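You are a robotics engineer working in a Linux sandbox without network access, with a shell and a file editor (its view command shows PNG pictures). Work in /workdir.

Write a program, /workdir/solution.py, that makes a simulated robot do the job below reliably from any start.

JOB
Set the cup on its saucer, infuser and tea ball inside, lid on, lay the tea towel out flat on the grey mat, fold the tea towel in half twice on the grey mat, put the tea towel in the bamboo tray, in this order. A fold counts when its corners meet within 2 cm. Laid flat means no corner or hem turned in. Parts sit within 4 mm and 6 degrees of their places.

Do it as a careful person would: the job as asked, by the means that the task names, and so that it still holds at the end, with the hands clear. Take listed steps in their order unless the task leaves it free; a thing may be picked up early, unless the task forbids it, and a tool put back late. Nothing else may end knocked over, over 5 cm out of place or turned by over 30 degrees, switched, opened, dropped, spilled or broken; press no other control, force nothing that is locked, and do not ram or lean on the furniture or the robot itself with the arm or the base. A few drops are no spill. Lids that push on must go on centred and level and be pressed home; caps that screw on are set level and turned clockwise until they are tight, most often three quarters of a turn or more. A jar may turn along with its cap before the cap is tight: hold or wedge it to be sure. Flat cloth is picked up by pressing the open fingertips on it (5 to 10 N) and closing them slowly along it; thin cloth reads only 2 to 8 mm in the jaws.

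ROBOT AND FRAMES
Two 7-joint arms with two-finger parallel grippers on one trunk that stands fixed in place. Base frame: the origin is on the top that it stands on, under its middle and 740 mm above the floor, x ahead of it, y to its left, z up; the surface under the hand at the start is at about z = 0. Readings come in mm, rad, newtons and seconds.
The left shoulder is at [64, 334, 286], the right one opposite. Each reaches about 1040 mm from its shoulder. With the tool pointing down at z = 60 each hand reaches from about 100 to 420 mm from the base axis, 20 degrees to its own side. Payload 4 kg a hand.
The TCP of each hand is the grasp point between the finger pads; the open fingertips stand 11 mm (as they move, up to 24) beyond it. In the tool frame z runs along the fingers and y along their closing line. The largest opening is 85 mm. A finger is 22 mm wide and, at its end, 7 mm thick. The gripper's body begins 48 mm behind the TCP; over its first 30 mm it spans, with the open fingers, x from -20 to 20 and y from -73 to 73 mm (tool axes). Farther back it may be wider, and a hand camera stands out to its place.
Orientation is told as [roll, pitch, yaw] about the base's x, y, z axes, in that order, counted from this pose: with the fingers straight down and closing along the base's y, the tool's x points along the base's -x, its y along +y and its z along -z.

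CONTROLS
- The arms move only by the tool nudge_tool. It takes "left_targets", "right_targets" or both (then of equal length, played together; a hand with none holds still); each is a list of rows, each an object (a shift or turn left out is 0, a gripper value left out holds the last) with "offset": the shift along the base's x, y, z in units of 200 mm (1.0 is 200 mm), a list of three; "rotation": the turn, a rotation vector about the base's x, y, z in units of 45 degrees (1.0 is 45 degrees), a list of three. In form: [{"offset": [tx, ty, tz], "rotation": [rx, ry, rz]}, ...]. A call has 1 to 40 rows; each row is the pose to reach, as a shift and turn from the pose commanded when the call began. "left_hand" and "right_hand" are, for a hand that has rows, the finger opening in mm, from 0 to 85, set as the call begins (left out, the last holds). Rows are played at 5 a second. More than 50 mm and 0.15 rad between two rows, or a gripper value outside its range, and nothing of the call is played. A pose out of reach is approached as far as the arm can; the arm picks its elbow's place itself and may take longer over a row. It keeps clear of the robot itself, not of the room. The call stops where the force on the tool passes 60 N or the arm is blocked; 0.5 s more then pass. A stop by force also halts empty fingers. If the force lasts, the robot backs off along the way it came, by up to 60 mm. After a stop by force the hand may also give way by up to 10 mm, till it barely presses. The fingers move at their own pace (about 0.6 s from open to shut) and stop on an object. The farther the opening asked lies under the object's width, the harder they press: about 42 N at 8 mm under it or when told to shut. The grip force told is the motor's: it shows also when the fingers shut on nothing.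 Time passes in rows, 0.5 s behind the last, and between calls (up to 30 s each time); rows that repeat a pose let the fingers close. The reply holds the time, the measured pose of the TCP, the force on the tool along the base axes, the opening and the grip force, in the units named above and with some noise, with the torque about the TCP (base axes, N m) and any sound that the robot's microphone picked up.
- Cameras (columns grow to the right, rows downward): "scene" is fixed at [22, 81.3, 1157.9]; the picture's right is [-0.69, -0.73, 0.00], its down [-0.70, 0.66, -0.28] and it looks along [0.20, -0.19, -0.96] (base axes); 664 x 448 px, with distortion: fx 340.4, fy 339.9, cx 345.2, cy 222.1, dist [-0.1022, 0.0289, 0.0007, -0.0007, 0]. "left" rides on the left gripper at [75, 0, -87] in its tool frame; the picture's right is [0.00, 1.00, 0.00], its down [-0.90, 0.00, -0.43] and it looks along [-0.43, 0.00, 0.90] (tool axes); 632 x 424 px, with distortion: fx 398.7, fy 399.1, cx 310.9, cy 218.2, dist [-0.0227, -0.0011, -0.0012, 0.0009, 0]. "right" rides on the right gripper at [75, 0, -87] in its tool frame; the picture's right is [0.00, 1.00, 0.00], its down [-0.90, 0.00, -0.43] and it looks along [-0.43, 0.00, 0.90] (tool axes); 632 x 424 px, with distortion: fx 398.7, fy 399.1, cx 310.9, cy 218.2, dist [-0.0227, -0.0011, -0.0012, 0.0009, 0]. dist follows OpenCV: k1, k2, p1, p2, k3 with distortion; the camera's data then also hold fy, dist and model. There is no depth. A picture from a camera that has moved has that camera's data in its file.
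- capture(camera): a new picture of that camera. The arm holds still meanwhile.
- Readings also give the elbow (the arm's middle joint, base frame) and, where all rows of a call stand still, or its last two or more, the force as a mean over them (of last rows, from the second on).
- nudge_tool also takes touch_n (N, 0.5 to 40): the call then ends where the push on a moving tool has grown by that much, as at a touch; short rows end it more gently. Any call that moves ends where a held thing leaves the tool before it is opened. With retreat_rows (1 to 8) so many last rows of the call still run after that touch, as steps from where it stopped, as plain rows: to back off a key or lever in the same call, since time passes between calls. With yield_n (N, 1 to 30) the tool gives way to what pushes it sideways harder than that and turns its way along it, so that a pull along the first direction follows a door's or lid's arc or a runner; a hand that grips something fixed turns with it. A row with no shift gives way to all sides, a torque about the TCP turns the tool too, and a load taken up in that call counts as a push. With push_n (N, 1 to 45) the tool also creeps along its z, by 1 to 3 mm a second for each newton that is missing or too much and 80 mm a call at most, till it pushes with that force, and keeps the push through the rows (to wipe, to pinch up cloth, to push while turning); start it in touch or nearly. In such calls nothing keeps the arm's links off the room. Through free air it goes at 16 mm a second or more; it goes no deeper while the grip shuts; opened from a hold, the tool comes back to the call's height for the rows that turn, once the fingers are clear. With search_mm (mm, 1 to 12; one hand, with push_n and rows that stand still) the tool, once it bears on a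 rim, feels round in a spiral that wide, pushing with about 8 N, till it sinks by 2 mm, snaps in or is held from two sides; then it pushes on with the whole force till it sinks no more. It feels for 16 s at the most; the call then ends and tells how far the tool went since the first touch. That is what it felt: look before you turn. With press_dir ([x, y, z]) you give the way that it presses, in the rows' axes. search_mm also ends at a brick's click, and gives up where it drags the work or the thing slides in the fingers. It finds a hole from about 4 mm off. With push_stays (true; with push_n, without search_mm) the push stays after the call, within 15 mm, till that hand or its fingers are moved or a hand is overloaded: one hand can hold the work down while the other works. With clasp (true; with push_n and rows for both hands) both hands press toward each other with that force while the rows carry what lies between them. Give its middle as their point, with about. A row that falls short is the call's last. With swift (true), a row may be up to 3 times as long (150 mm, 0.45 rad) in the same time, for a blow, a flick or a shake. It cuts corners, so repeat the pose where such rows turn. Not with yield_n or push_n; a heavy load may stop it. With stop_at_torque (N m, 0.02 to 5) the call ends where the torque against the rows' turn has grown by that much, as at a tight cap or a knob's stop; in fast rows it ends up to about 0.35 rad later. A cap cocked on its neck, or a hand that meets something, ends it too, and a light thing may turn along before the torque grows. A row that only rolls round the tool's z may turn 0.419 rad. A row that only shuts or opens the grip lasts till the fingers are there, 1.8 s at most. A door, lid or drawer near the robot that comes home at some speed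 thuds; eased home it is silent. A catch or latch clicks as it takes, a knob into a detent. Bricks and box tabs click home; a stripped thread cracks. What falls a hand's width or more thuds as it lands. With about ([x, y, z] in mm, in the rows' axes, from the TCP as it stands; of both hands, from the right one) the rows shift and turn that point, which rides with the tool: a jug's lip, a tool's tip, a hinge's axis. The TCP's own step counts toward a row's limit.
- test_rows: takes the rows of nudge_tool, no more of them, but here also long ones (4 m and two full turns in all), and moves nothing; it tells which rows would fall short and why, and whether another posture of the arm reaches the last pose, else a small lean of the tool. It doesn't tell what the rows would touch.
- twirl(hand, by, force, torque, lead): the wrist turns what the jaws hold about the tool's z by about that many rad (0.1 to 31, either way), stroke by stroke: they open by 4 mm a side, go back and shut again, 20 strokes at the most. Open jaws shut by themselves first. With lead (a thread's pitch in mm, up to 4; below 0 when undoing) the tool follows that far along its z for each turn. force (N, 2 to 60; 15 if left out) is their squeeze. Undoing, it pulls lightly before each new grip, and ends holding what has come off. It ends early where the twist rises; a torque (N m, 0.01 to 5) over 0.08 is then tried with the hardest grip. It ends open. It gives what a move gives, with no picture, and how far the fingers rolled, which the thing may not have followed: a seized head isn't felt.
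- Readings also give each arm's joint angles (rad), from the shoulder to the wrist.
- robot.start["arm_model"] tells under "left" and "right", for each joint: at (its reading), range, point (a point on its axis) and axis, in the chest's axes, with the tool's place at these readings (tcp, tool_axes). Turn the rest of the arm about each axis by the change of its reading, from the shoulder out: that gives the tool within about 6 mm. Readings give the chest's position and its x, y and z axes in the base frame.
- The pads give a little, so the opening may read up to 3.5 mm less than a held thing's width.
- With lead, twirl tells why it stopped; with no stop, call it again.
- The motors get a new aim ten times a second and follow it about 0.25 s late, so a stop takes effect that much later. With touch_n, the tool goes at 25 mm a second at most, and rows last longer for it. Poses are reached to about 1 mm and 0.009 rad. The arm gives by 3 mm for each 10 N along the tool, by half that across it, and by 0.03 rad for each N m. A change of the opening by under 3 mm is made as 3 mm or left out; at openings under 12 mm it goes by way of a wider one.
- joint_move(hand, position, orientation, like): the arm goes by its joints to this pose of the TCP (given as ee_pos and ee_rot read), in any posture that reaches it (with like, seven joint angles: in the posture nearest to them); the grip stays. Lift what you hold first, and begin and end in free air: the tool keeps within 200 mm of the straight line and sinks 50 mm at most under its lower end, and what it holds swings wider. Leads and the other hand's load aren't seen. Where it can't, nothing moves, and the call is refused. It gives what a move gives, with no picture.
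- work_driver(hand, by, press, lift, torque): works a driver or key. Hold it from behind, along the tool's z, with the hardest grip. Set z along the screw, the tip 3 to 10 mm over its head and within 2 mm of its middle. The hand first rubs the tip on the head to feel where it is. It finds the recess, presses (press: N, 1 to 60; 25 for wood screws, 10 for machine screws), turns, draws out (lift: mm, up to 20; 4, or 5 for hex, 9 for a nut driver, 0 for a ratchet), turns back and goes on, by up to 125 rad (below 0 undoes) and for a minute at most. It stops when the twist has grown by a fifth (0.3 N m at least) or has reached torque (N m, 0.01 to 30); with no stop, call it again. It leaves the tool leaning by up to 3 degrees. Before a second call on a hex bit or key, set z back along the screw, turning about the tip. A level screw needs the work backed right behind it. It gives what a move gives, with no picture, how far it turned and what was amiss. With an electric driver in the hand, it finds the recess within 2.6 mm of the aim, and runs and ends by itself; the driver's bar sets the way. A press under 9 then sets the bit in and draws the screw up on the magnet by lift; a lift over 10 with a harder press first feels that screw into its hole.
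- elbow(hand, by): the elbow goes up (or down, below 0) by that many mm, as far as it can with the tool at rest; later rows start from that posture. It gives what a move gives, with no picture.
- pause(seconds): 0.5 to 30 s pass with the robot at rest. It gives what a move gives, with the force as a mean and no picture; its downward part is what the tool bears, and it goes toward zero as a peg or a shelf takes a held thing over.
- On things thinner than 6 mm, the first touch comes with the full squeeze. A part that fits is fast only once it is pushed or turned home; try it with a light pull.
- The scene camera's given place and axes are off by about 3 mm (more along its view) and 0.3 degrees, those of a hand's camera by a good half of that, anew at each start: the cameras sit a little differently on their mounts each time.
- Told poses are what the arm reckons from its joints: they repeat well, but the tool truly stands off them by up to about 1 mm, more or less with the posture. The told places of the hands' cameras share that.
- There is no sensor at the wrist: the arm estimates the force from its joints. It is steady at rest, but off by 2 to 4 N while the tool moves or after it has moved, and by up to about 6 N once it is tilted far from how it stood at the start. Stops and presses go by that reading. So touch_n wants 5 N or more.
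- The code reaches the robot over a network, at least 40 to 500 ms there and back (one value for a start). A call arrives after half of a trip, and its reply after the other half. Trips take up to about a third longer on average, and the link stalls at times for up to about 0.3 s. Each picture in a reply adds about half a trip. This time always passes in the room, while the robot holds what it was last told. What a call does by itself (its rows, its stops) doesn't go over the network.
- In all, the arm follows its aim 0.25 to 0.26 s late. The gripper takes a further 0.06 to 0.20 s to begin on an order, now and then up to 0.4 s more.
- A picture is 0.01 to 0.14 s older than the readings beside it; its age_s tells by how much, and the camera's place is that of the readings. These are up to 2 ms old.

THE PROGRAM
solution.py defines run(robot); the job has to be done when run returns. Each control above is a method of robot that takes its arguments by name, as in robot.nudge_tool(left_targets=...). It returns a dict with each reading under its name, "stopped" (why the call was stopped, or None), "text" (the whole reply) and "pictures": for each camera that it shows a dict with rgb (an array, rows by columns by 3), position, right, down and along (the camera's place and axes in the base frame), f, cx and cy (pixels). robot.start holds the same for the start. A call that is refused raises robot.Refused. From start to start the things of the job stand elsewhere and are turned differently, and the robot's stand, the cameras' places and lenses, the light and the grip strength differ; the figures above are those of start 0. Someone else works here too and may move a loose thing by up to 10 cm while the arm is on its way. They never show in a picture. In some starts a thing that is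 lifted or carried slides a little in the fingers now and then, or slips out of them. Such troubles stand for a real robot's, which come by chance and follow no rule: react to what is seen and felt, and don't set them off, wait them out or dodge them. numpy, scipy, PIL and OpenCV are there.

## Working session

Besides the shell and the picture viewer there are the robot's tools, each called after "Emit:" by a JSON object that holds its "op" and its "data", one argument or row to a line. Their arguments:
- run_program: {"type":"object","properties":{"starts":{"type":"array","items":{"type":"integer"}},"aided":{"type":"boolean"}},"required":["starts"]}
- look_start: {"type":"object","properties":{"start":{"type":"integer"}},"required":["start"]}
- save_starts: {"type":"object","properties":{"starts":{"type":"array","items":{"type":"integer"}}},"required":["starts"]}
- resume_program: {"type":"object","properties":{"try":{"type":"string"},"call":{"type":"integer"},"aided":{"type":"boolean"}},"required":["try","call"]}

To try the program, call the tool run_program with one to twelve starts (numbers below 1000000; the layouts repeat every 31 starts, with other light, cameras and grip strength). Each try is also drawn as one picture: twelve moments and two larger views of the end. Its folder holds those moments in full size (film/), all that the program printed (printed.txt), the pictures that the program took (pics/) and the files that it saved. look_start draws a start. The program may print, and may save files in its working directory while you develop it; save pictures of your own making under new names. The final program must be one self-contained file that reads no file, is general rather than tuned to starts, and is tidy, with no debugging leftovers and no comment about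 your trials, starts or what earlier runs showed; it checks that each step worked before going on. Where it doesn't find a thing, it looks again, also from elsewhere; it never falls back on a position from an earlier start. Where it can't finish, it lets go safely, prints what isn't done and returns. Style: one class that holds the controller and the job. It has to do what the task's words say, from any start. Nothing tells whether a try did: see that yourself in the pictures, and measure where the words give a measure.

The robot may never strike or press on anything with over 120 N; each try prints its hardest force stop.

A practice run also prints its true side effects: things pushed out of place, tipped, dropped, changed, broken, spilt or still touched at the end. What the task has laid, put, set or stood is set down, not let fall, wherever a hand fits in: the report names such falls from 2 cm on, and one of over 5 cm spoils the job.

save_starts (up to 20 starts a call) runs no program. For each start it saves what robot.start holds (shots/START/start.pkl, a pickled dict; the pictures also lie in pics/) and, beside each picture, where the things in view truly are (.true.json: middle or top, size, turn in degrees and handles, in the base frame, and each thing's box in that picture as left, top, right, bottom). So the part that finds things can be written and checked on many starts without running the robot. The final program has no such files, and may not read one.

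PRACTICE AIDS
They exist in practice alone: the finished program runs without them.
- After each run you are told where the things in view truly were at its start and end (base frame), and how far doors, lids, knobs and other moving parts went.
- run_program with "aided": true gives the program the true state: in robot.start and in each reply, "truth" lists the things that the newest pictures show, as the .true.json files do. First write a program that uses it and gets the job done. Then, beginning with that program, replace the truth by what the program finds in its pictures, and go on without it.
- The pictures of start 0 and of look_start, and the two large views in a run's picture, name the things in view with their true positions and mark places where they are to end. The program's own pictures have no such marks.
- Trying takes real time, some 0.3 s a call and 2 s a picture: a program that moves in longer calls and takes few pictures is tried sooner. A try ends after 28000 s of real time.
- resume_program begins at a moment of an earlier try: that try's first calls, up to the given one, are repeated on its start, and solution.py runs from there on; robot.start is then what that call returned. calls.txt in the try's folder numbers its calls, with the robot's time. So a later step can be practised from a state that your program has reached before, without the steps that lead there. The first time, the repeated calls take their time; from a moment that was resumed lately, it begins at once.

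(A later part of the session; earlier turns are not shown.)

```bash
cd /workdir/dev; cat p_cloth.py
```

```text
    # ------------------------------------------------------- looking at the towel

    def site_point(self, across, along, height=0.0):
        """A point given from the middle of the towel's site; across leads from the left hand to the right."""
        return self.site + across * self.across + along * self.along + height * UP

    def look_at_towel(self, hand, point, yaw, distance, height=2.0):
        return self.see_towel(self.look(hand, point, yaw, distance, -20 if hand == "left" else -12), point, height)

    def survey_towel(self, point, distance=570, height=2.0):
        """Look at the towel where it should lie, and search for it if it does not show there whole."""
        towel = self.look_at_towel("left", point, self.azimuth(self.across) + 180, distance, height)
        return towel if towel and towel["whole"] else self.search_towel(height)

    def search_towel(self, height=2.0):
        """Look for the towel with the right hand, wherever the overhead camera or the last look suggests."""
        self.move({hand: self.retire(hand) for hand in HANDS})
        around = self.site_point(250, -120)
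        towel = self.see_towel(self.capture("scene"), around)
        for yaw in (180, 135, 225):
            around = towel["centre"] if towel else around
            towel = self.look_at_towel("right", around, yaw, 530, height) or towel
            if towel and towel["whole"]:
                break
        if not towel:
            raise Trouble("the towel is not to be seen")
        return towel

    # --------------------------------------------------------- pinching the towel

    def table_pose(self, hand, point, yaw, pitch):
        """The pose that sets both fingertips on the table about the point."""
        return self.make_pose(hand, point * [1, 1, 0] + 11 * np.sin(np.radians(abs(pitch))) * UP, yaw, pitch)

    def pinch_poses(self, hand, point, closing, opening=PINCH):
        """The table poses that close along that line, in reach and clear of all else."""
        poses = []
        for side in (90, -90):
            for pitch in sorted(range(-36, 37, 3), key=abs):
                pose = self.table_pose(hand, point, self.azimuth(closing) + side, pitch)
                if (25 < self.twist(hand, pose) < 335 and self.in_reach(hand, pose)
                        and self.clearance(pose, opening, self.obstacles()) > 1):
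                    poses.append(pose)
                    break
        return poses

    def tip_pinches(self, hand, tip, hem=None):
        """Ways to pinch a tip, as (cost, pose); best is to close square to a hem that leaves it in that direction."""
        middle = self.unit(tip["sides"][0] + tip["sides"][1])
        grips = [(40, tip["point"] + 22 * middle, middle), (90, tip["point"] + 20 * middle, np.cross(UP, middle))]
        if tip["score"] > SURE or hem is not None and tip["sides"][0] @ tip["sides"][1] < 0.3:
            for edge in tip["sides"]:
                inward = self.unit(middle - (middle @ edge) * edge)
                grips.append((0 if hem is None or edge @ hem > 0.7 else 70, tip["point"] + 14 * edge + 16 * inward, inward))
        return [(cost + 3 * abs(pose[4]), pose)
                for cost, point, closing in grips for pose in self.pinch_poses(hand, point, closing)]

    def strain(self, hand, yaw, points):
        """A cost for how near the wrist comes to its stops at those points, and the hand to other things at the last."""
        worst = max(abs(yaw - self.bearing(hand, point) - 180) for point in points)
        room = self.clearance(np.r_[points[-1], yaw, 0, 0], PINCH, self.obstacles())
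        return 0.3 * worst + 3 * max(0, worst - 140) + 2 * max(0, -room)

    def pinch(self, poses, opening=PINCH):
        """Press the open fingertips on the cloth and shut them; any other free hand makes way."""
        for hand in set(HANDS) - set(poses) - self.holding:
            if self.gap(self.pose(hand), self.rest_pose(hand)) > 20:
                self.go({hand: self.retire(hand)})
        self.go({hand: self.shifted(pose, 150 * UP) for hand, pose in poses.items()}, opening=opening)
        for hand in poses:
            self.straighten(hand)
        self.go({hand: self.shifted(pose, 12 * UP) for hand, pose in poses.items()})
        for hand, pose in poses.items():
            self.holding.add(hand)
            self.move({hand: self.shifted(pose, -10 * UP)}, step=5, rigid=True, touch_n=6)
            self.grip([hand], 0, hold=1, push_n=8)
            self.check_hold()

    def check_hold(self):
        if not all(0.7 < self.width(hand) < 25 for hand in self.holding):
            raise Trouble("the towel is not in the fingers")

    def carry(self, paths, **options):
        """A move with the towel in the fingers."""
        self.go(paths, **options)
        self.check_hold()

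    def let_go(self, hands, opening=PINCH):
        self.grip(hands, opening)
        self.holding -= set(hands)
        self.move({hand: self.shifted(self.pose(hand), -60 * self.fingers(self.pose(hand))) for hand in hands})

    def put_down_towel(self):
        """Lower whatever still hangs in the fingers onto the site and let go."""
        for hand in sorted(self.holding, key=self.width):
            pose = self.pose(hand)
            if self.holding == {hand} and self.width(hand) > 0.7 and pose[2] > 30:
                side = -1 if hand == "left" else 1
                course = self.site_point(60 * side, 120, max(pose[2], 130)), self.site_point(90 * side, -60, 12)
                if self.move({hand: [np.r_[point, pose[3], 0, 0] for point in course]}) == "fell short":
                    self.straighten(hand)
                    self.move({hand: np.r_[course[1], pose[3], 0, 0]})
            self.let_go([hand])
            self.move({hand: self.retire(hand)})

    # -------------------------------------------------------- spreading the towel

    def pair_path(self, stations):
        """Waypoints for both hands from pairs of points; each hand turns with the line between the two."""
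        poses = {hand: self.pose(hand) for hand in HANDS}
        start = self.azimuth(poses["right"] - poses["left"])
        paths = {hand: [] for hand in HANDS}
        for points in stations:
            turn = self.wrapped(self.azimuth(points[1] - points[0]) - start)
            for hand, point in zip(HANDS, points):
                pose = self.eased(hand, np.r_[point, poses[hand][3] + turn, 0.0, 0.0])
                paths[hand].append(self.cleared(hand, pose, PINCH))
        return paths

    @staticmethod
    def station(middle, direction, width):
        return middle - width / 2 * direction, middle + width / 2 * direction

    def pair_station(self):
        left, right = self.pose("left")[:3], self.pose("right")[:3]
        return (left + right) / 2, self.unit((right - left) * [1, 1, 0]), self.gap(left, right)

    def carry_pair(self, middle, direction):
        """Lift what both hands hold and bring it to hang there."""
        start, first, width = self.pair_station()
        turn = self.wrapped(self.azimuth(direction) - self.azimuth(first))
        start[2] = max(start[2], 200)
        self.carry(self.pair_path([
            self.station(start + (middle - start) * share, self.heading(self.azimuth(first) + turn * share), width - 6)
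            for share in np.linspace(0, 1, 2 + int(abs(turn) / 30))]))

    def pull_taut(self):
        """Move the hands apart until the cloth between them pulls; returns their distance."""
        middle, direction, _ = self.pair_station()
        self.move(self.pair_path([self.station(middle, direction, np.hypot(LONG, SHORT))]), step=4.5, touch_n=5)
        self.check_hold()
        return self.pair_station()[2]

    def hem_course(self):
        """The places that the middle of a held short hem passes as the towel is laid.

        The towel is drawn over the table's edge first, so that its far hem trails.
        """
        return [self.site_point(0, along, height)
                for along, height in ((150, 380), (270, 365), (270, 325), (150, 290), (-102, 35), (-140, 20))]

    def hem_stations(self, hand):
        """The points that this hand passes as it lays the towel by a short hem."""
        return [self.station(place, self.across, SHORT - 30)[HANDS.index(hand)] for place in self.hem_course()]

    def lay_by_hem(self, width):
        """Draw the towel, hanging by a short hem, down onto its site; the opened fingers sweep that hem outward."""
        self.go(self.pair_path([self.station(place, self.across, width - 10) for place in self.hem_course()[1:]]), step=38)
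        self.grip(HANDS, PINCH)
        self.holding.clear()
        self.move({hand: [self.shifted(self.pose(hand), -ahead * self.along - 10 * UP) for ahead in (10, 52)]
                   for hand in HANDS}, step=18)

    def lay_for_next_corner(self, width):
        """Draw the towel, hanging by a diagonal or a long hem, down so that a free corner trails onto the site."""
        if width > LONG:
            turn, course = 0, ((-165, 240, 290, 10), (-160, 170, 215, 10), (-135, -20, 100, 15), (-115, -130, 8, 45))
        else:
            turn, course = -35, ((125, 213, 330, 10), (50, 105, 235, 10), (-89, -93, 35, 10), (-115, -130, 8, 10))
        direction = self.heading(self.azimuth(self.across) + turn)
        self.carry(self.pair_path([(self.site_point(*left), self.site_point(*left) + (width - slack) * direction)
                                   for *left, slack in course]))

    def stretch_and_lay(self):
        """Stretch what both hands hold and lay the towel by it, once it is a short hem.

        Until then the right hand moves on from corner to corner, while the left one keeps its hold.
        """
        for _ in range(4):
            self.carry_pair(self.hem_course()[0], self.across)
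            width = self.pull_taut()
            if width < SHORT:
                return self.lay_by_hem(width)
            self.lay_for_next_corner(width)
            self.let_go(["right"])
            self.pinch({"right": self.second_corner("right")})
        raise Trouble("no short hem comes to hand")

    def hems(self, towel):
        """The stretches of the outline that may be free short hems, as (doubt, first tip, second tip)."""
        found = []
        for first, second in permutations(towel["tips"], 2):
            reach = second["point"] - first["point"]
            shortfall = SHORT - np.linalg.norm(reach)
            outline = np.roll(towel["outline"], -first["index"], 0)
            stretch = outline[:(second["index"] - first["index"]) % len(outline) + 1] - first["point"]
            bow = np.abs(self.cross(stretch, self.unit(reach))).max()
            doubt = np.logaddexp(0, [-first["odds"], -second["odds"]]).sum() + max(shortfall, bow) / 60
            if -12 < shortfall < 90 and bow < 45 and doubt < 4 * towel["area"] / (LONG * SHORT) - 0.8:
                found.append((doubt, first, second))
        return found

    def best_hem_hold(self, towel):
        """The best poses in which to take a free short hem, rather the far one, with both hands, or None."""
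        choices = []
        for doubt, *tips in self.hems(towel):
            for order in (tips, tips[::-1]):
                line = self.unit(order[1]["point"] - order[0]["point"])
                turn = self.wrapped(self.azimuth(self.across) - self.azimuth(line))
                if not -55 < turn < 110:
                    continue
                options = [[(cost + self.strain(hand, pose[3] + turn, self.hem_stations(hand)), pose)
                            for cost, pose in self.tip_pinches(hand, order[k], (1 - 2 * k) * line)]
                           for k, hand in enumerate(HANDS)]
                farness = (order[0]["point"] + order[1]["point"] - 2 * towel["centre"]) @ self.along
                choices += [(300 * doubt - farness / 4 + a + b, {"left": left, "right": right})
                            for a, left in options[0] for b, right in options[1]
                            if self.between_hands((left, right), PINCH) > 40]
        return min(choices, key=lambda choice: choice[0])[1] if choices else None

    def drag_by_corner(self, towel):
        """Hang the towel from its likeliest corner in the right hand and draw it out over the mat."""
        start, end = self.site_point(-120, 130, 480), self.site_point(265, -235, 8)
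        choices = []
        for tip in towel["tips"]:
            turn = self.wrapped(self.azimuth(start - end) - self.azimuth(tip["sides"][0] + tip["sides"][1]))
            merit = 150 * tip["odds"] - 2 * max(0, self.outside(self.mat, tip["point"]) + 20) + self.random.uniform(0, 80)
            for cost, pose in self.tip_pinches("right", tip):
                yaw = self.make_pose("right", (start + end) / 2, pose[3] + turn)[3]
                choices.append((cost + self.strain("right", yaw, (start, end)) - merit, pose, yaw))
        if not choices:
            raise Trouble("no part of the towel is in reach")
        _, pose, yaw = min(choices, key=lambda choice: choice[0])
        self.pinch({"right": pose})
        above = np.r_[(pose[:2] + self.site[:2]) / 2, 440]
        self.carry({"right": [self.raised("right", 200), np.r_[above, (pose[3] + yaw) / 2, 0, 0], np.r_[start, yaw, 0, 0]]})
        self.carry({"right": np.r_[end, yaw, 0, 0]})

    def second_corner(self, hand):
        """A pinch for the free hand: best a corner a short hem away from the held one.

        The left hand, which begins, may also take the far end; the right one takes a corner that trails.
        """
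        view = (self.site_point(25, -30), 180, 570) if hand == "left" else (self.site_point(70, 40), 215, 450)
        towel = self.look_at_towel(hand, *view)
        held, choices = self.pose(OTHER[hand]), []
        for tip in towel["tips"] if towel else []:
            line = (tip["point"] - held[:3]) * (1 if hand == "right" else -1)
            distance = self.gap(tip["point"], held)
            if hand == "left":
                merit = 2 * distance + 300 * (tip["score"] > 0.8 and distance < LONG)
            elif line @ self.along > 120 and distance < SHORT + 15:
                merit = -2 * abs(distance - SHORT + 20)
            else:
                continue
            turn = self.azimuth(self.across) - self.azimuth(line)
            merit += 100 * tip["odds"]
            choices += [(cost + self.strain(hand, pose[3] + turn, self.hem_stations(hand)) - merit, pose)
                        for cost, pose in self.tip_pinches(hand, tip, self.unit(held[:3] - tip["point"]))
                        if distance > 180 and self.between_hands((pose, held), PINCH) > 30]
        if not choices:
            raise Trouble("no second corner is in reach")
        return min(choices, key=lambda choice: choice[0])[1]

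    def lies_flat(self, towel):
        """Whether the towel lies open on its site, with no corner or hem turned in."""
        middle, across, _, size = self.frame(towel)
        offset, outline = middle - self.site, towel["outline"]
        if (np.abs(size - [SHORT, LONG]).max() > 15 or across @ self.across < 0.98
                or abs(offset @ self.across) > 35 or offset @ self.along < -50 or self.outside(self.mat, outline).max() > 0):
            return False
        corners = self.corners(towel)
        sides = self.gap(corners, np.roll(corners, -1, 0))
        border = np.linspace(corners, np.roll(corners, -1, 0), 12, endpoint=False).reshape(-1, 1, 3)
        return (self.gap(border, outline).min(1).max() < FLAT
                and (sides - [SHORT, LONG, SHORT, LONG]).reshape(2, 2).mean(0).min() > -6 - FLAT)

    def spread_towel(self, towel):
        """Lay the towel out flat on its site; returns how it lies.

        It is laid again by a hem for as long as that helps, else it is shaken out from one corner.
        """
        before = 0.0
        for _ in range(20):
            if self.lies_flat(towel):
                return towel
            share = towel["area"] / (LONG * SHORT)
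            hold = self.best_hem_hold(towel) if share > min(before + 0.02, 0.9) else None
            before = share if hold else 0.0
            try:
                if not hold:
                    self.drag_by_corner(towel)
                self.pinch(hold or {"left": self.second_corner("left")})
                self.stretch_and_lay()
            except Trouble as trouble:
                self.note(trouble)
            self.put_down_towel()
            towel = self.survey_towel(self.site_point(0, 5))
        raise Trouble("the towel does not lie flat")

    # ---------------------------------------------------------- folding the towel

    def check_fold(self, towel, wanted):
        """The folded towel's outline has to fill a rectangle of the wanted size."""
        if not towel or not towel["whole"]:
            raise Trouble("the folded towel is not to be seen")
        size = self.frame(towel)[3]
        if np.abs(size - wanted - 4).max() > 18 or towel["area"] < 0.84 * size.prod():
            raise Trouble("the fold came out crooked")
        return towel

    def edge_middle(self, towel, outward):
        """The middle of the towel's side that faces that way."""
        middle = self.frame(towel)[0]
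        offsets = towel["outline"] - middle
        return middle + (offsets[np.abs(self.cross(offsets, outward)) < 20] @ outward).max() * outward

    def fold_once(self, towel):
        """Lift the towel by the middles of its long hems and lay the two halves down together."""
        _, across, along, _ = self.frame(towel)
        corners, poses = self.corners(towel), {}
        for hand, inward, hem in zip(HANDS, (across, -across), (corners[[0, 3]], corners[[1, 2]])):
            choices = self.pinch_poses(hand, hem.mean(0) + 12 * inward, along)
            if not choices:
                raise Trouble("the long hems are out of reach")
            poses[hand] = min(choices, key=lambda pose: self.heading(pose[3]) @ across)
        self.pinch(poses)
        width = self.pair_station()[2]

        def course(*places):
            return self.pair_path([self.station(self.site_point(0, *place), self.across, width) for place in places])

        self.carry(course((0, 110), (60, 200), (265, 190), (265, 165)), step=30, hold=2)
        self.go(course((150, 137), (10, 16), (-5, 7)), step=25)
        self.let_go(HANDS, 30)
        return self.check_fold(self.survey_towel(self.site_point(0, 85), 470, 6), (SHORT, LONG / 2))

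    def fold_again(self, sheet):
        """Lift the folded sheet by its middle and lay the two halves down together.

        The right hand pinches the closed side and raises an arch, in which the left hand takes both layers.
        """
        _, across, along, _ = self.frame(sheet)
        spine, yaw = self.edge_middle(sheet, -along) - 2.5 * across, self.azimuth(along) + 180
        right = self.table_pose("right", spine + 8 * along, yaw, -10)
        left = self.shifted(self.table_pose("left", spine + 133 * along, yaw, 20), 3 * UP)
        self.pinch({"right": right})
        self.carry({"right": self.shifted(right, 90 * UP)}, step=20)
        self.go({"left": [self.shifted(left, 130 * UP + 70 * along), self.shifted(left, 55 * UP + 20 * along), left]}, opening=75)
        self.holding.add("left")
        self.grip(["left"], 0, hold=1)
        near = (spine - self.site) @ self.along + 8

        def course(*places):
            """The left hand holds the cloth 41 mm deeper: below the right one at first, behind it at last."""
            return {"left": [np.r_[self.site_point(ahead + 41 * laid, near + 152, height - 41 * (1 - laid)), left[3], 12, roll]
                             for ahead, height, laid, roll in places],
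                    "right": [np.r_[self.site_point(ahead, near, height), right[3], -10, roll]
                              for ahead, height, laid, roll in places]}

        self.carry(course(((spine - self.site) @ self.across, 160, 0, 0), (130, 158, 0, 18)), step=30, hold=3)
        self.carry(course((100, 118, 0, 18), (30, 105, 0, 25), (-40, 65, 0.5, 35), (-100, 20, 1, 35), (-115, 11, 1, 35)), step=20)
        self.let_go(HANDS, 20)
        return self.check_fold(self.survey_towel(self.site_point(-40, near + 90), 400, 10), (SHORT / 2, LONG / 2))

    # --------------------------------------------------- putting the towel away

    def tray_way(self):
        """The direction from the site squarely into the bamboo tray."""
        return self.heading(self.azimuth(self.across) + (self.tray["yaw"] - self.azimuth(self.across) + 45) % 90 - 45)

    def turn_to_tray(self, stack):
        """Press the open fingertips on the folded towel and slide it round, until its last fold faces the tray."""
        middle, across, _, _ = self.frame(stack)
        pose = self.table_pose("right", middle, self.azimuth(across) + 180, 0)
        self.tray = self.find_tray([self.look("right", self.tray["centre"], pose[3] + 45, 480)]) or self.tray
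        goal = self.tray["centre"] - 250 * self.tray_way()
        self.go({"right": [self.shifted(pose, 150 * UP), self.shifted(pose, 5 * UP)]})
        self.move({"right": self.shifted(pose, -25 * UP)}, step=5, rigid=True, touch_n=5)
        turned = self.pose("right") + [0, 0, 0, self.wrapped(self.azimuth(self.tray_way()) - self.azimuth(across)) + 180, 0, 0]
        self.go({"right": [turned, np.r_[goal[:2], turned[2:]]]}, step=20, rigid=True, push_n=5)
        stack = self.look_at_towel("right", goal, turned[3] - 90, 380, 10)
        return self.check_fold(stack, (SHORT / 2, LONG / 2))

    def draw_into_tray(self, stack):
        """Pinch the folded towel at its last fold and draw it low over the rim, so that its layers stay together."""
        across, way = self.frame(stack)[1], self.tray_way()
        self.pinch({"right": self.table_pose("right", self.edge_middle(stack, across) - 17 * across, self.azimuth(across) - 90, 0)}, 52)
        self.carry({"right": [self.make_pose("right", self.tray["centre"] + ahead * way + height * UP, self.azimuth(way) - 90)
                              for ahead, height in ((-150, 50), (-70, 50), (-10, 25), (65, 12))]}, step=15)
        self.let_go(["right"], 26)
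        stack = self.look_at_towel("right", self.tray["centre"], self.azimuth(way) - 90, 370, 14)
        if self.outside(self.tray, self.check_fold(stack, (SHORT / 2, LONG / 2))["outline"]).max() > -4:
            raise Trouble("the towel lies on the tray's rim")

    # -------------------------------------------------------------------- the job

    def put_towel_away(self):
        """Spread and fold the towel and put it in the tray; after a mishap it is spread out anew."""
        self.plan_site()
        for _ in range(5):
            towel = self.spread_towel(self.search_towel())
            try:
                return self.draw_into_tray(self.turn_to_tray(self.fold_again(self.fold_once(towel))))
            except Trouble as trouble:
                self.note(trouble)
                self.put_down_towel()
        raise Trouble("the towel does not come out neatly folded")

    def run(self):
        jobs = ["put the tea set together", "lay out, fold and put away the towel"]
        try:
            self.survey_table()
            self.assemble()
            jobs.pop(0)
            self.put_towel_away()
        except (Trouble, self.robot.Refused) as trouble:
            print(f"Not done: {'; '.join(jobs)} ({trouble}).")
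            self.put_down_towel()
        self.move({hand: self.retire(hand) for hand in HANDS})
```

```bash
cd /workdir/dev; cat harness.py z1.py xlib2.py x9.py mk.sh; cat p_see.py p_tea.py
```

```text
import time, os, pickle, traceback
np.set_printoptions(suppress=True, precision=1, linewidth=200)
_LOG = open('log.txt', 'w')
def log(*a): print(*a, file=_LOG, flush=True)
_Q = np.sqrt(.5)
def UV(p): return np.array([_Q*(p[0]-p[1]), _Q*(p[0]+p[1]), p[2]])
def WW(u, v, z=0): return np.array([_Q*(u+v), _Q*(v-u), z])
class Dev(TeaService):
    def __init__(s, robot):
        s.n = 0; s.tr = robot.start.get('truth'); s.k = 0; s.things = {}; s.T0=time.time()
        s.note_truth(robot.start)
        super().__init__(robot)
        if 'left_ee_pos' not in s.state: s.command('pause', seconds=.5)
    def note_truth(s, r):
        for x in r.get('truth') or []: s.things[x['name']] = x
    def command(s, name, **k):
        t = time.time(); r = super().command(name, **k); s.n += 1; s.note_truth(r)
        if name == 'capture':
            x = s.things.get('tea towel')
            log(f'#{s.n} cap', k['camera'], *([[UV(c).round().astype(int).tolist() for c in x['own_corners']], x['lies_open'], x['top_z']] if x and r.get('truth') else []))
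        else:
            ex = [l[:90] for l in r['text'].split('\n') if not l.startswith(('left', 'right', 'chest', 'time'))]
            hs = [h for h in HANDS if h+'_targets' in k or k.get('hand') == h]
            if name in ('joint_move', 'elbow'): ex.append(r[k['hand']+'_joint angles'])
            log(f"#{s.n} t={r.get('time_s')}", name if name!='nudge_tool' else '', *[f"{h[0].upper()}{UV(s.pose(h))} tw{s.twist(h,s.pose(h)):.0f} {s.pose(h)[4:].round()} w{s.width(h)} F{np.array(r[h+'_wrist_force']).round().astype(int)}" +(f" E{UV(r['right_elbow']).round()}" if h=='right' else '') for h in hs], *ex)
        return r
    def move(s, *a, **k):
        r = super().move(*a, **k)
        if r == 'fell short': log('   FELL SHORT', {h: UV(np.atleast_2d(p)[-1]) for h, p in a[0].items()}, {h: s.state[h+'_joint angles'] for h in a[0]})
        return r
    def see_towel(s, picture, around, *a, **k):
        t = super().see_towel(picture, around, *a, **k); s.k += 1
        if t:
            im, seen, org = s.top_view(picture, "rgb", [t['centre'][0], t['centre'][1], 2], 270)
            im = im[:, :, ::-1].copy(); im[~seen] //= 2
            px = lambda p: tuple((p-org)[:2].round().astype(int).tolist())
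            x = s.things.get('tea towel'); cs = np.array(x['own_corners']) if x else np.zeros((0, 3))
            for c in cs: cv2.circle(im, px(c), 6, (0, 0, 255), 1)
            im = im[::-1].copy()
            for tip in t['tips']:
                q = px(tip['point']); q = (q[0], im.shape[0]-1-q[1]); cv2.circle(im, q, 2, (0, 255, 0), -1)
                if tip['odds'] > -1.2: cv2.putText(im, f"{tip['odds']:.1f}", q, 0, .6, (0, 255, 255), 2)
            cv2.imwrite(f'v{s.k:02d}_{s.n}.png', im)
            pickle.dump(dict(picture={k: v for k, v in picture.items() if k != 'tones'}, around=around, cs=cs, open=x and x['lies_open']), open(f'v{s.k:02d}_{s.n}.pkl', 'wb'))
            log('   seen', s.k, 'whole', t['whole'], 'area %.3f' % (t['area']/LONG/SHORT), [(UV(p['point'])[:2].round().astype(int).tolist(), round(float(p['score']), 2)) for p in t['tips'] if p['score'] > .35])
        return t
    def truth_site(s):
        T = {x['name']: x for x in pickle.load(open('/workdir/dev/truths.pkl', 'rb'))[int(os.getcwd().split('start')[-1]) % 31]}
        s.across = s.heading(-45); s.along = s.heading(45)
        s.mat = s.block(T['grey mat']['top'], 135, (430, 270), 0, 0)
        s.tray = s.block(T['bamboo tray']['centre'], T['bamboo tray']['yaw'], (120, 120), 18, 28)
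        c = np.mean([T[n]['centre'] for n in ('tall tea cup', 'tea ball')], 0); sa = np.array(T['wooden saucer']['centre'])
        lo = max(UV(sa)[0]+52, UV(c)[0]+115); hi = UV(s.tray['centre'])[0]-124
        s.site = WW((lo+hi)/2, UV(s.mat['centre'])[1]+270-196); log('site', UV(s.site))
        s.tea_tray = s.block(c, T['tall tea cup']['yaw'], (100, 100), 10, 14); s.feet = {'saucer': sa*[1,1,0], 'lid': np.r_[sa[:2], 79]}
        import json; s.grey = s.grey or {}
    def check_fold(s, t, w):
        import sys; who = sys._getframe(1).f_code.co_name
        if t: f = s.frame(t); log('   fold size', f[3], 'fill %.3f' % (t['area']/f[3].prod()), 'at', UV(f[0]), 'az %.1f' % s.azimuth(f[1]))
        x = s.things.get('tea towel')
        if x and s.tr and t:
            c = np.array(x['own_corners'])[getattr(s, 'roles', [0,1,2,3])]; e = np.linalg.norm(c[:, None]-c[None], axis=-1)
            if who == 'fold_once': d = np.array([c[0]-c[1], c[3]-c[2]])@np.array([f[1], f[2], UP]).T; m = max(e[0, 1], e[2, 3])
            else: k = -1 if who == 'fold_again' else 1; d = (c-c.mean(0)*[1,1,0])@np.array([k*f[1], k*f[2], UP]).T; m = e.max()
            log('   TRUE', who, 'spread', round(m), d.T.round().astype(int).tolist(), x['lies_open'], x['top_z'])
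        return super().check_fold(t, w)
    def lies_flat(s, t):
        r = super().lies_flat(t); x = s.things.get('tea towel')
        if s.state['time_s'] > getattr(s, 'LIMIT', 1e9) and not r: raise Trouble('time')
        if t['area'] > .85*LONG*SHORT:
            f = s.frame(t); c = s.corners(t); true = ''
            if x and s.tr:
                cs = np.array(x['own_corners']); k = [np.argmin(s.gap(cs, p)) for p in c]; s.roles = [k[i] for i in (3, 0, 1, 2)]
                true = ' '.join('%d/%d' % ((p-cs[i])@s.unit(p-f[0]), cs[i][2]) for p, i in zip(c, k))
            log('   FLAT?', r, x and x['lies_open'], s.gap(c, np.roll(c, -1, 0)).round(), UV(f[0]-s.site)[:2].round(), 'az %.0f' % s.azimuth(f[1]), 'gaps', s.gap(c[:, None], t['outline']).min(1).round(), true)
        return r
    def see_part(s, picture, name, near, reach, loose=False):
        N = {'saucer':'wooden saucer','cup':'tall tea cup','infuser':'tea infuser','ball':'tea ball','lid':'tea cup lid'}
        r = super().see_part(picture, name, near, reach, loose); x = s.things.get(N[name])
        log('   see', name, reach, 'at', r[0], 'tilt %.1f match %.2f' % r[1:], 'err', x and r[0]-np.r_[x['centre'][:2], x['centre'][2]-PARTS[name]['height']/2], x and x['tilt'])
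        return r
    def plan_site(s):
        super().plan_site(); log('site', UV(s.site), 'az %.1f' % s.azimuth(s.across), 'mat', UV(s.mat['centre']), 'tray', UV(s.tray['centre']), s.tray['yaw'])
    def note(s, t): log('!! trouble', t)
def traced(*names):
    for n in names:
        def wrap(f, n=n):
            def g(s, *a, **k):
                log('>>', n, *[x for x in a if isinstance(x, (str, int, float))]); r = f(s, *a, **k)
                if isinstance(r, (bool, float, np.floating, np.bool_)): log('<<', n, r)
                return r
            return g
        if hasattr(Dev, n): setattr(Dev, n, wrap(getattr(Dev, n)))
def run(robot):
    s = Dev(robot)
    try: experiment(s)
    except Exception: log(traceback.format_exc()); print('EXC', traceback.format_exc()[-300:])
    log('real', round(time.time()-s.T0))
traced('find_parts','pick_up','set_down','put_back','check_stack','line_up','drag_by_corner','stretch_and_lay','pinch','pull_taut','lay_for_next_corner','lay_by_hem','search_towel','fold_once','fold_again','turn_to_tray','draw_into_tray','second_corner','best_hem_hold')
def experiment(s):
    s.LIMIT=520; s.run(); log('DONE',s.state['time_s'])
def cs(s):
    s.capture('scene'); x=s.things['tea towel']; return [UV(c).round().astype(int).tolist() for c in x['own_corners']],x['lies_open'],x['top_z']
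def variant(options):
    f='/workdir/dev/counter'; n=int(open(f).read()); open(f,'w').write(str(n+1)); v=options[n%len(options)]; print('variant',v); return v
def close(s,hand,p,yaw,d=260,pitch=-10):
    o=OTHER[hand]
    s.move({o:s.retire(o)})
    s.move({hand:[s.raised(hand,120),s.view_pose(hand,p,yaw,d,pitch)]},opening=85); s.capture(hand)

def spread3(s):
    c=np.array(s.things['tea towel']['own_corners']); d=s.gap(c[:,None],c[None]); e=np.linalg.norm(c[:,None]-c[None],axis=-1)
    return 'spread %.0f 3d %.0f'%(d[d<150].max(),e[d<150].max()),[UV(p).round().astype(int).tolist() for p in c]
def greys(s):
    s.truth_site(); s.grey={k:np.array([0.02,-0.05,4.8],np.float32) for k in ('left','right','scene')}
def turn(s, stack):
    middle, across, _, _ = s.frame(stack)
    pose = s.table_pose("right", middle, s.azimuth(across) + 180, 0)
    goal = s.tray["centre"] - 255 * s.tray_way()
    s.go({"right": [s.shifted(pose, 150 * UP), s.shifted(pose, 5 * UP)]},opening=85)
    s.move({"right": s.shifted(pose, -25 * UP)}, step=5, rigid=True, touch_n=5)
    turned = s.pose("right") + [0, 0, 0, s.wrapped(s.azimuth(s.tray_way()) - s.azimuth(across)) + 90, 0, 0]
    s.go({"right": [np.r_[goal[:2], turned[2:]]]}, step=15, rigid=True, push_n=5)
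    return s.look_at_towel("right", goal, turned[3], 380, 10)
def tow(s, stack, inside=24, W=62, z=50, end=55, off=-15, push=5, rev=True):
    middle, across, along, size = s.frame(stack); way=s.tray_way(); side=np.cross(UP,way)
    pose = s.table_pose("right", s.edge_middle(stack,across) - inside*across+off*along, s.azimuth(across)-90,0)
    s.pinch({"right": pose}, W); print('w',s.width('right'),s.pose('right')[2],cs(s)); s.capture('right')
    def course(*places):
        return [s.make_pose("right", s.tray["centre"] + ahead * way + off*side+height * UP, s.azimuth(way)-90) for ahead, height in places]
    s.go({'left':s.view_pose('left',s.tray['centre']-170*way+20*UP,s.azimuth(way)-50,330,35)},opening=85)
    s.carry({"right": course((-175,z*.7),(-150, z))}, step=15); print(cs(s)); s.capture('left')
    c=np.array(s.things['tea towel']['own_corners'])
    if s.gap(c[:,None],c[None]).max()>70: return
    s.carry({"right": course((-70, z))}, step=15); print(cs(s)); s.capture('left')
    s.carry({"right": course((-10, 32), (end, 16))}, step=15); print(cs(s)); s.capture('left')
    s.move({'right':s.shifted(s.pose('right'),-15*UP)},step=4,touch_n=5,rigid=True)
    for w in (25,45,W): s.grip(['right'],w,hold=1,push_n=push)
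    print(cs(s)); s.capture('right')
    s.let_go(["right"], W)
    t = s.look_at_towel("right", s.tray["centre"], s.azimuth(way) - 90, 370, 14)
    print(spread3(s),s.frame(t)[3],s.things['tea towel']['top_z'],s.outside(s.tray,t['outline']).max())
def experiment(s):
    greys(s); v=variant([dict(),dict(inside=36,W=60,off=0)])
    t=s.see_towel(s.capture('right'),s.site_point(-40,70),10); print(cs(s))
    if s.frame(t)[3][0]<s.frame(t)[3][1]: t=turn(s,t); print('turned at call',s.n,cs(s))
    tow(s,t,**v)
cd /workdir/dev; cat p_head.py p_geom.py p_see.py p_tea.py p_clothvis.py p_cloth.py $(ls p_more*.py 2>/dev/null) harness.py site_truth.py $1 > ../solution.py; python3 -m py_compile ../solution.py; date

    # --------------------------------------------------------------- seeing things

    def likeness(self, tones, hue):
        """How well tones fit a hue, however deep or pale it shows, from 0 to 1."""
        depth = np.hypot(*hue)
        if depth == 0:
            return np.exp(-(tones[..., :2] ** 2).sum(-1) / 0.11 ** 2)
        along, aside = tones[..., :2] @ hue / depth, self.cross(tones, np.array(hue)) / depth
        return np.clip(2 * along / depth - 0.3, 0, 1) * np.exp(-(aside / 0.11) ** 2)

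    def find_rectangle(self, pictures, likeness, size, top):
        """The block of that size whose border best fits a likeness of tones, or None."""
        scale, band, votes = 2.5, 12, 0.0
        for picture in pictures:
            tones, seen, origin = self.top_view(picture, "tones", WORK + top * UP, 720, scale)
            votes = votes + seen * (likeness(tones) - 0.5)
        votes = np.clip(votes, -0.5, 0.5).astype(np.float32)
        reach = int((np.hypot(*size) / 2 + band) / scale)
        x, y = np.meshgrid(*[np.arange(-reach, reach + 1) * scale] * 2)

        def match(yaw):
            beyond = self.outside(self.block([0, 0], yaw, np.array(size) / 2, 14, top), np.stack([x, y, 0 * x], -1))
            kernel = -np.clip(beyond / scale, -1, 1) * (np.abs(beyond) < band)
            _, score, _, place = cv2.minMaxLoc(cv2.filter2D(votes, -1, 2 * kernel / np.abs(kernel).sum(),
                                                            borderType=cv2.BORDER_CONSTANT))
            return score, yaw, place

        yaw = max(map(match, range(0, 90 if size[0] == size[1] else 180, 5)))[1]
        score, yaw, place = max(map(match, yaw + np.arange(-3, 3.1, 0.5)))
        return self.block(origin[:2] + scale * np.array(place), yaw, np.array(size) / 2, 14, top) if score > 0.3 else None

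    def find_tray(self, pictures):
        return self.find_rectangle(pictures, lambda tones: self.likeness(tones, BAMBOO), (240, 240), 28)

    def outline_match(self, picture, part, places, blur):
        """How well a part's outlines show in the picture, for each place [x, y, z of its top, tilt].

        The tilt, in radians, is about the picture's right; blur is how far off an edge may be, in mm.
        """
        ways = np.array([self.heading(angle) for angle in np.arange(0, 360, 7.5)])
        middle, points, normals = places[:, :3].mean(0), [], []
        for radius, height, rounding in part["edges"]:
            ring = radius * ways + (height - part["height"]) * UP
            normal = np.cross(np.cross(UP, ways), picture["position"] - middle - ring)
            normal /= np.linalg.norm(normal, axis=1, keepdims=True)
            points.append(ring + rounding * normal)
            normals.append(np.sign(rounding) * normal)
        points, normals = np.concatenate(points), np.concatenate(normals)
        points = places[:, None, :3] + points + places[:, 3, None, None] * np.cross(picture["right"], points)
        inner, outer = (self.sample(picture["tones"], self.project(picture, points + side * blur * normals))
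                        for side in (-1, 1))
        step = (inner - outer) @ np.r_[2 * self.unit(np.array(part["hue"])), part["bright"]]
        seen = self.sample(picture["seen"], self.project(picture, points))
        return (seen * self.likeness(inner, part["hue"]) * np.tanh(np.maximum(step, 0) / 0.4)).mean(1)

    def see_part(self, picture, name, near, reach, loose=False):
        """Where a part of the tea set shows within reach of a place of its foot: (foot, tilt, match).

        Only a loose part, one in the fingers, may be tilted.
        """
        part = PARTS[name]
        x, y = (axis.ravel() for axis in np.meshgrid(*[np.arange(-reach, reach + 1, 2 + reach / 150)] * 2))
        places = np.r_[near + part["height"] * UP, 0] + np.c_[x, y, 0 * x, 0 * x]
        chunks = np.array_split(places, 1 + len(places) // 2000)
        best = places[np.argmax(np.concatenate([self.outline_match(picture, part, chunk, 2.2) for chunk in chunks]))]
        ray = best[:3] - picture["position"]
        pixel = np.linalg.norm(ray) / picture["f"]
        places = best + self.random.normal(size=(500, 4)) * [1.5, 1.5, 1.5, 0.04 * loose]
        places[:, :3] += self.random.normal(size=(500, 1)) * 4 * self.unit(ray)
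        for blur in np.geomspace(2.0, 1.2 * pixel, 9):
            match = self.outline_match(picture, part, places, blur)
            elite = places[np.argsort(match)[-50:]]
            best = elite.mean(0)
            places = best + self.random.normal(size=(300, 50)) @ (elite - best) * 1.15 / np.sqrt(50)
        turned = np.cross(picture["right"], UP) * best[3]
        return best[:3] - part["height"] * (UP + turned), np.degrees(best[3]), match.max()

    def on_stack(self, name):
        return name in self.feet and self.feet[name][2] > TRAY_FLOOR

    def spot_part(self, picture, name, near, reach, least):
        """The foot of a standing part, if it shows at least that well. A part on the stack keeps its height."""
        foot, _, match = self.see_part(picture, name, near, reach)
        if match < least:
            return None
        floor = near[2] if self.on_stack(name) else TRAY_FLOOR * (self.outside(self.tea_tray, foot) < 0)
        ray = foot + PARTS[name]["edges"][0][1] * UP - picture["position"]
        return foot + ray * (floor - foot[2]) / ray[2]

    # ---------------------------------------------------------- finding the things

    def survey_table(self):
        """Look over the table, from other places if need be, for the mat and the two trays."""
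        pictures = []
        for shift in ELSEWHERE:
            pictures += [self.look(hand, point + shift, *view) for hand, point, *view in VIEWS]
            self.mat = self.find_rectangle(pictures, lambda tones: self.likeness(tones, GREY), (860, 540), 0)
            self.tea_tray = self.find_rectangle(pictures, lambda tones: np.clip(-0.6 - 2 * tones[..., 2], 0, 1), (200, 200), 14)
            self.tray = self.find_tray(pictures)
            if self.mat and self.tea_tray and self.tray:
                return
        raise Trouble("the mat and the trays are not all to be seen")

    def find_parts(self):
        """Find the saucer and the parts that are not on it yet, looking round the tea tray for as long as one is missing."""
        missing = [name for name in PARTS if not self.on_stack(name)]
        for shift in (*ELSEWHERE, [200, -200, 0]):
            middle = self.tea_tray["centre"] + [-40, -70, 0] + shift
            picture = self.look("left", middle, 165, 440)
            for name in missing[:]:
                least = 0.2 if name == "saucer" else 0.4
                foot = self.spot_part(picture, name, middle + TRAY_FLOOR * UP, 270, least)
                if foot is not None:
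                    self.note_place(name, foot)
                    missing.remove(name)
            if not missing:
                return
        raise Trouble(f"the {missing[0]} is not to be seen standing")

    def note_place(self, name, foot):
        """Keep where a part stands; the saucer and what is stacked on it move together."""
        stack = ["saucer", *filter(self.on_stack, ORDER)]
        if name in stack and name in self.feet:
            shift = (foot - self.feet[name]) * [1, 1, 0]
            self.feet.update({other: self.feet[other] + shift for other in stack})
        else:
            self.feet[name] = foot

    def plan_site(self):
        """Choose where the towel is to lie: at the mat's far edge, midway between the tea set and the bamboo tray."""
        self.across = self.heading(self.mat["yaw"])
        self.across *= np.sign(self.across @ (self.tray["centre"] - self.tea_tray["centre"]))
        self.along = np.cross(UP, self.across)
        far = self.mat["centre"] + (self.mat["half"][1] - LONG / 2 - 16) * self.along
        x, y = np.meshgrid(*[np.linspace(-1, 1, 25)] * 2)
        cloth = far + np.c_[x.ravel(), y.ravel()] * [SHORT / 2, LONG / 2] @ [self.across, self.along]
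        shift = max(range(-200, 201, 4), key=lambda shift: min(
            self.outside(thing, cloth + shift * self.across).min() for thing in self.obstacles()))
        self.site = far + shift * self.across

    # ------------------------------------------------------------------ the tea set

    def grasp_pose(self, name):
        """The left hand's pose on a part, as upright as reach allows and clear of all else there and at the saucer."""
        part, others, choices = PARTS[name], self.obstacles(name), []
        height, width = part["grip"]
        for yaw, pitch in product(range(120, 226, 15), range(10, 31, 2)):
            lift = (height + 11 * np.sin(np.radians(pitch))) * UP
            poses = [self.make_pose("left", foot + lift, yaw, pitch) for foot in (self.feet[name], self.seat(name))]
            room = min(self.clearance(poses[0], width + 20, [thing for thing in others if thing is not self.tea_tray]),
                       self.clearance(poses[1], width + 20, self.fixtures), 12)
            if all(self.in_reach("left", pose) and self.twist("left", pose) < 320 for pose in poses):
                choices.append((pitch + abs(yaw - 165) / 10 - 2 * room, poses[0]))
        if not choices:
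            raise Trouble(f"the {name} is out of reach")
        return min(choices, key=lambda choice: choice[0])[1]

    def seat(self, name):
        """Where a part's foot belongs."""
        base, height, _ = PARTS[name]["seat"]
        return self.feet[base] + height * UP

    def way_over(self, goal, name, hang):
        """Waypoints that keep the left hand, and a part whose foot hangs that far under it, low but clear."""
        start, others = self.pose("left"), self.obstacles(name)
        path = np.linspace(start, goal, 3 + int(self.gap(start, goal) / 25))
        berth = min(150, *np.hypot(*path[[0, -1], :2].T))
        path[:, :2] *= np.maximum(berth / np.hypot(*path[:, :2].T), 1)[:, None]
        for pose in path:
            under = [thing["top"] for thing in others[len(self.fixtures):]
                     if self.outside(thing, pose[:3]) < PARTS[name]["radius"] + 55]
            pose[2] = max(under, default=0) + hang + 12
        path[-1] = goal
        path[:-1, 2] = np.maximum(path[:-1, 2], path[1:, 2])
        return [self.raised("left", path[0, 2]), *path[1:]]

    def pick_up(self, name):
        """Grip a part, after a last look from just above it. Returns its foot's place from the fingertips."""
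        part = PARTS[name]
        height, width = part["grip"]
        for _ in range(4):
            grasp, expected = self.grasp_pose(name), self.feet[name]
            hover = self.shifted(grasp, (part["height"] + 28 - height) * UP)
            travel = max(145, hover[2]) * UP
            self.go({"left": [self.raised("left", travel[2]), self.shifted(hover, travel - hover[2] * UP), hover]},
                    opening=width + 20)
            foot = self.spot_part(self.capture("left"), name, expected, 30, 0.25)
            if foot is None:
                del self.feet[name]
                self.find_parts()
                continue
            self.feet[name] = foot
            if self.gap(foot, expected) > 10:
                continue
            grasp, hover = (self.shifted(pose, foot - expected) for pose in (grasp, hover))
            self.go({"left": self.shifted(hover, -15 * UP)}, rigid=True)
            self.move({"left": grasp}, step=8, rigid=True, touch_n=6)
            if self.pose("left")[2] < grasp[2] + 3:
                self.grip(["left"], 0, hold=1)
                if abs(self.width("left") - width) < 4.5:
                    self.holding.add("left")
                    return foot - self.pose("left")[:3]
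            self.release(name)
        raise Trouble(f"the {name} cannot be gripped")

    def release(self, name):
        self.grip(["left"], PARTS[name]["grip"][1] + 18)
        self.holding.discard("left")
        self.move({"left": self.shifted(self.pose("left"), 45 * UP)})

    def line_up(self, name, offset):
        """See the held part and its base in one picture; returns the hand's pose that seats it, and the new offset."""
        base, height, _ = PARTS[name]["seat"]
        if abs(self.width("left") - PARTS[name]["grip"][1]) > 5:
            raise Trouble(f"the {name} slipped out")
        picture, pose = self.capture("left"), self.pose("left")
        target, _, match = self.see_part(picture, base, self.feet[base], 25)
        if match < 0.1:
            raise Trouble(f"the {base} is not where it was")
        foot, tilt, match = self.see_part(picture, name, pose[:3] + offset, 10, name in ("cup", "infuser"))
        if match < 0.12:
            raise Trouble(f"the {name} sits badly in the fingers")
        self.note_place(base, np.r_[target[:2], self.feet[base][2]])
        offset = Rotation.from_rotvec(-tilt * picture["right"], degrees=True).apply(foot - pose[:3])
        return np.r_[target + height * UP - offset, pose[3], pose[4] + tilt, pose[5]], offset

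    def set_down(self, name, offset):
        """Carry the held part over its base and lower it until it is felt to sit."""
        base, height, slack = PARTS[name]["seat"]
        rise = PARTS[base]["height"] - height
        seated = np.r_[self.seat(name) - offset, self.pose("left")[3:]]
        self.go({"left": self.way_over(self.shifted(seated, (rise + 26) * UP), name, -offset[2])}, step=28, rigid=True)
        for _ in range(3):
            seated, offset = self.line_up(name, offset)
            aim = self.shifted(seated, 0.8 * self.heading(seated[3]))
            self.go({"left": [self.shifted(aim, (rise + above) * UP) for above in (20, 7)]}, step=15, rigid=True)
            if slack is None:
                # The fingers do not fit into the infuser: they stop at its rim.
                self.move({"left": self.shifted(aim, (rise - PARTS[name]["grip"][0]) * UP)}, step=4, rigid=True, touch_n=5)
                return self.release(name)
            self.move({"left": self.shifted(aim, -5 * UP)}, step=4, rigid=True, touch_n=5)
            if self.pose("left")[2] < seated[2] + slack:
                return self.release(name)
            self.go({"left": self.shifted(self.pose("left"), (seated[2] + rise + 26 - self.pose("left")[2]) * UP)},
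                    step=10, rigid=True)
        raise Trouble(f"the {name} does not go onto the {base}")

    def put_back(self, name, offset):
        """Stand a part that is still in the fingers where it was picked up."""
        if self.width("left") > PARTS[name]["grip"][1] - 8:
            back = np.r_[self.feet[name] - offset, self.pose("left")[3:]]
            self.move({"left": self.way_over(self.shifted(back, 20 * UP), name, -offset[2])}, step=28)
            self.move({"left": self.shifted(back, -6 * UP)}, step=4, touch_n=5)
        self.release(name)

    def check_stack(self):
        """Look from above at the stack, and strike off the parts at its top that are not in their places.

        One that stands there askew is taken up from there again; one that is gone is looked for.
        """
        picture = self.look("left", self.feet["saucer"] * [1, 1, 0] + 70 * UP, 165, 240)
        saucer = self.spot_part(picture, "saucer", self.feet["saucer"], 110, 0.15)
        if saucer is not None:
            self.note_place("saucer", saucer)
        while self.stacked:
            name = self.stacked[-1]
            seat, play = self.seat(name), 15 if name == "ball" else 3.5
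            foot, _, match = self.see_part(picture, name, seat, 25)
            if match > (0.5 if name == "lid" else 0.25) and abs(foot[2] - seat[2]) < play + 7:
                ray = foot + PARTS[name]["edges"][0][1] * UP - picture["position"]
                self.feet[name] = foot + ray * (seat[2] - foot[2]) / ray[2]
                if self.gap(foot, seat) > play:
                    self.note(f"the {self.stacked.pop()} sits askew")
                break
            self.note(f"the {self.stacked.pop()} is not in its place")
            del self.feet[name]
        if saucer is None or len(self.feet) < len(PARTS):
            self.find_parts()

    def assemble(self):
        """Stack the parts in their order; one that does not go in is put back and gripped anew."""
        self.find_parts()
        for _ in range(3 * len(ORDER)):
            name = ORDER[len(self.stacked)]
            offset = self.pick_up(name)
            try:
                self.set_down(name, offset)
                self.feet[name] = self.seat(name)
                self.stacked.append(name)
            except Trouble as trouble:
                self.note(trouble)
                self.put_back(name, offset)
            self.check_stack()
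            if len(self.stacked) == len(ORDER):
                return
        raise Trouble(f"the {ORDER[len(self.stacked)]} does not stay in its place")
```

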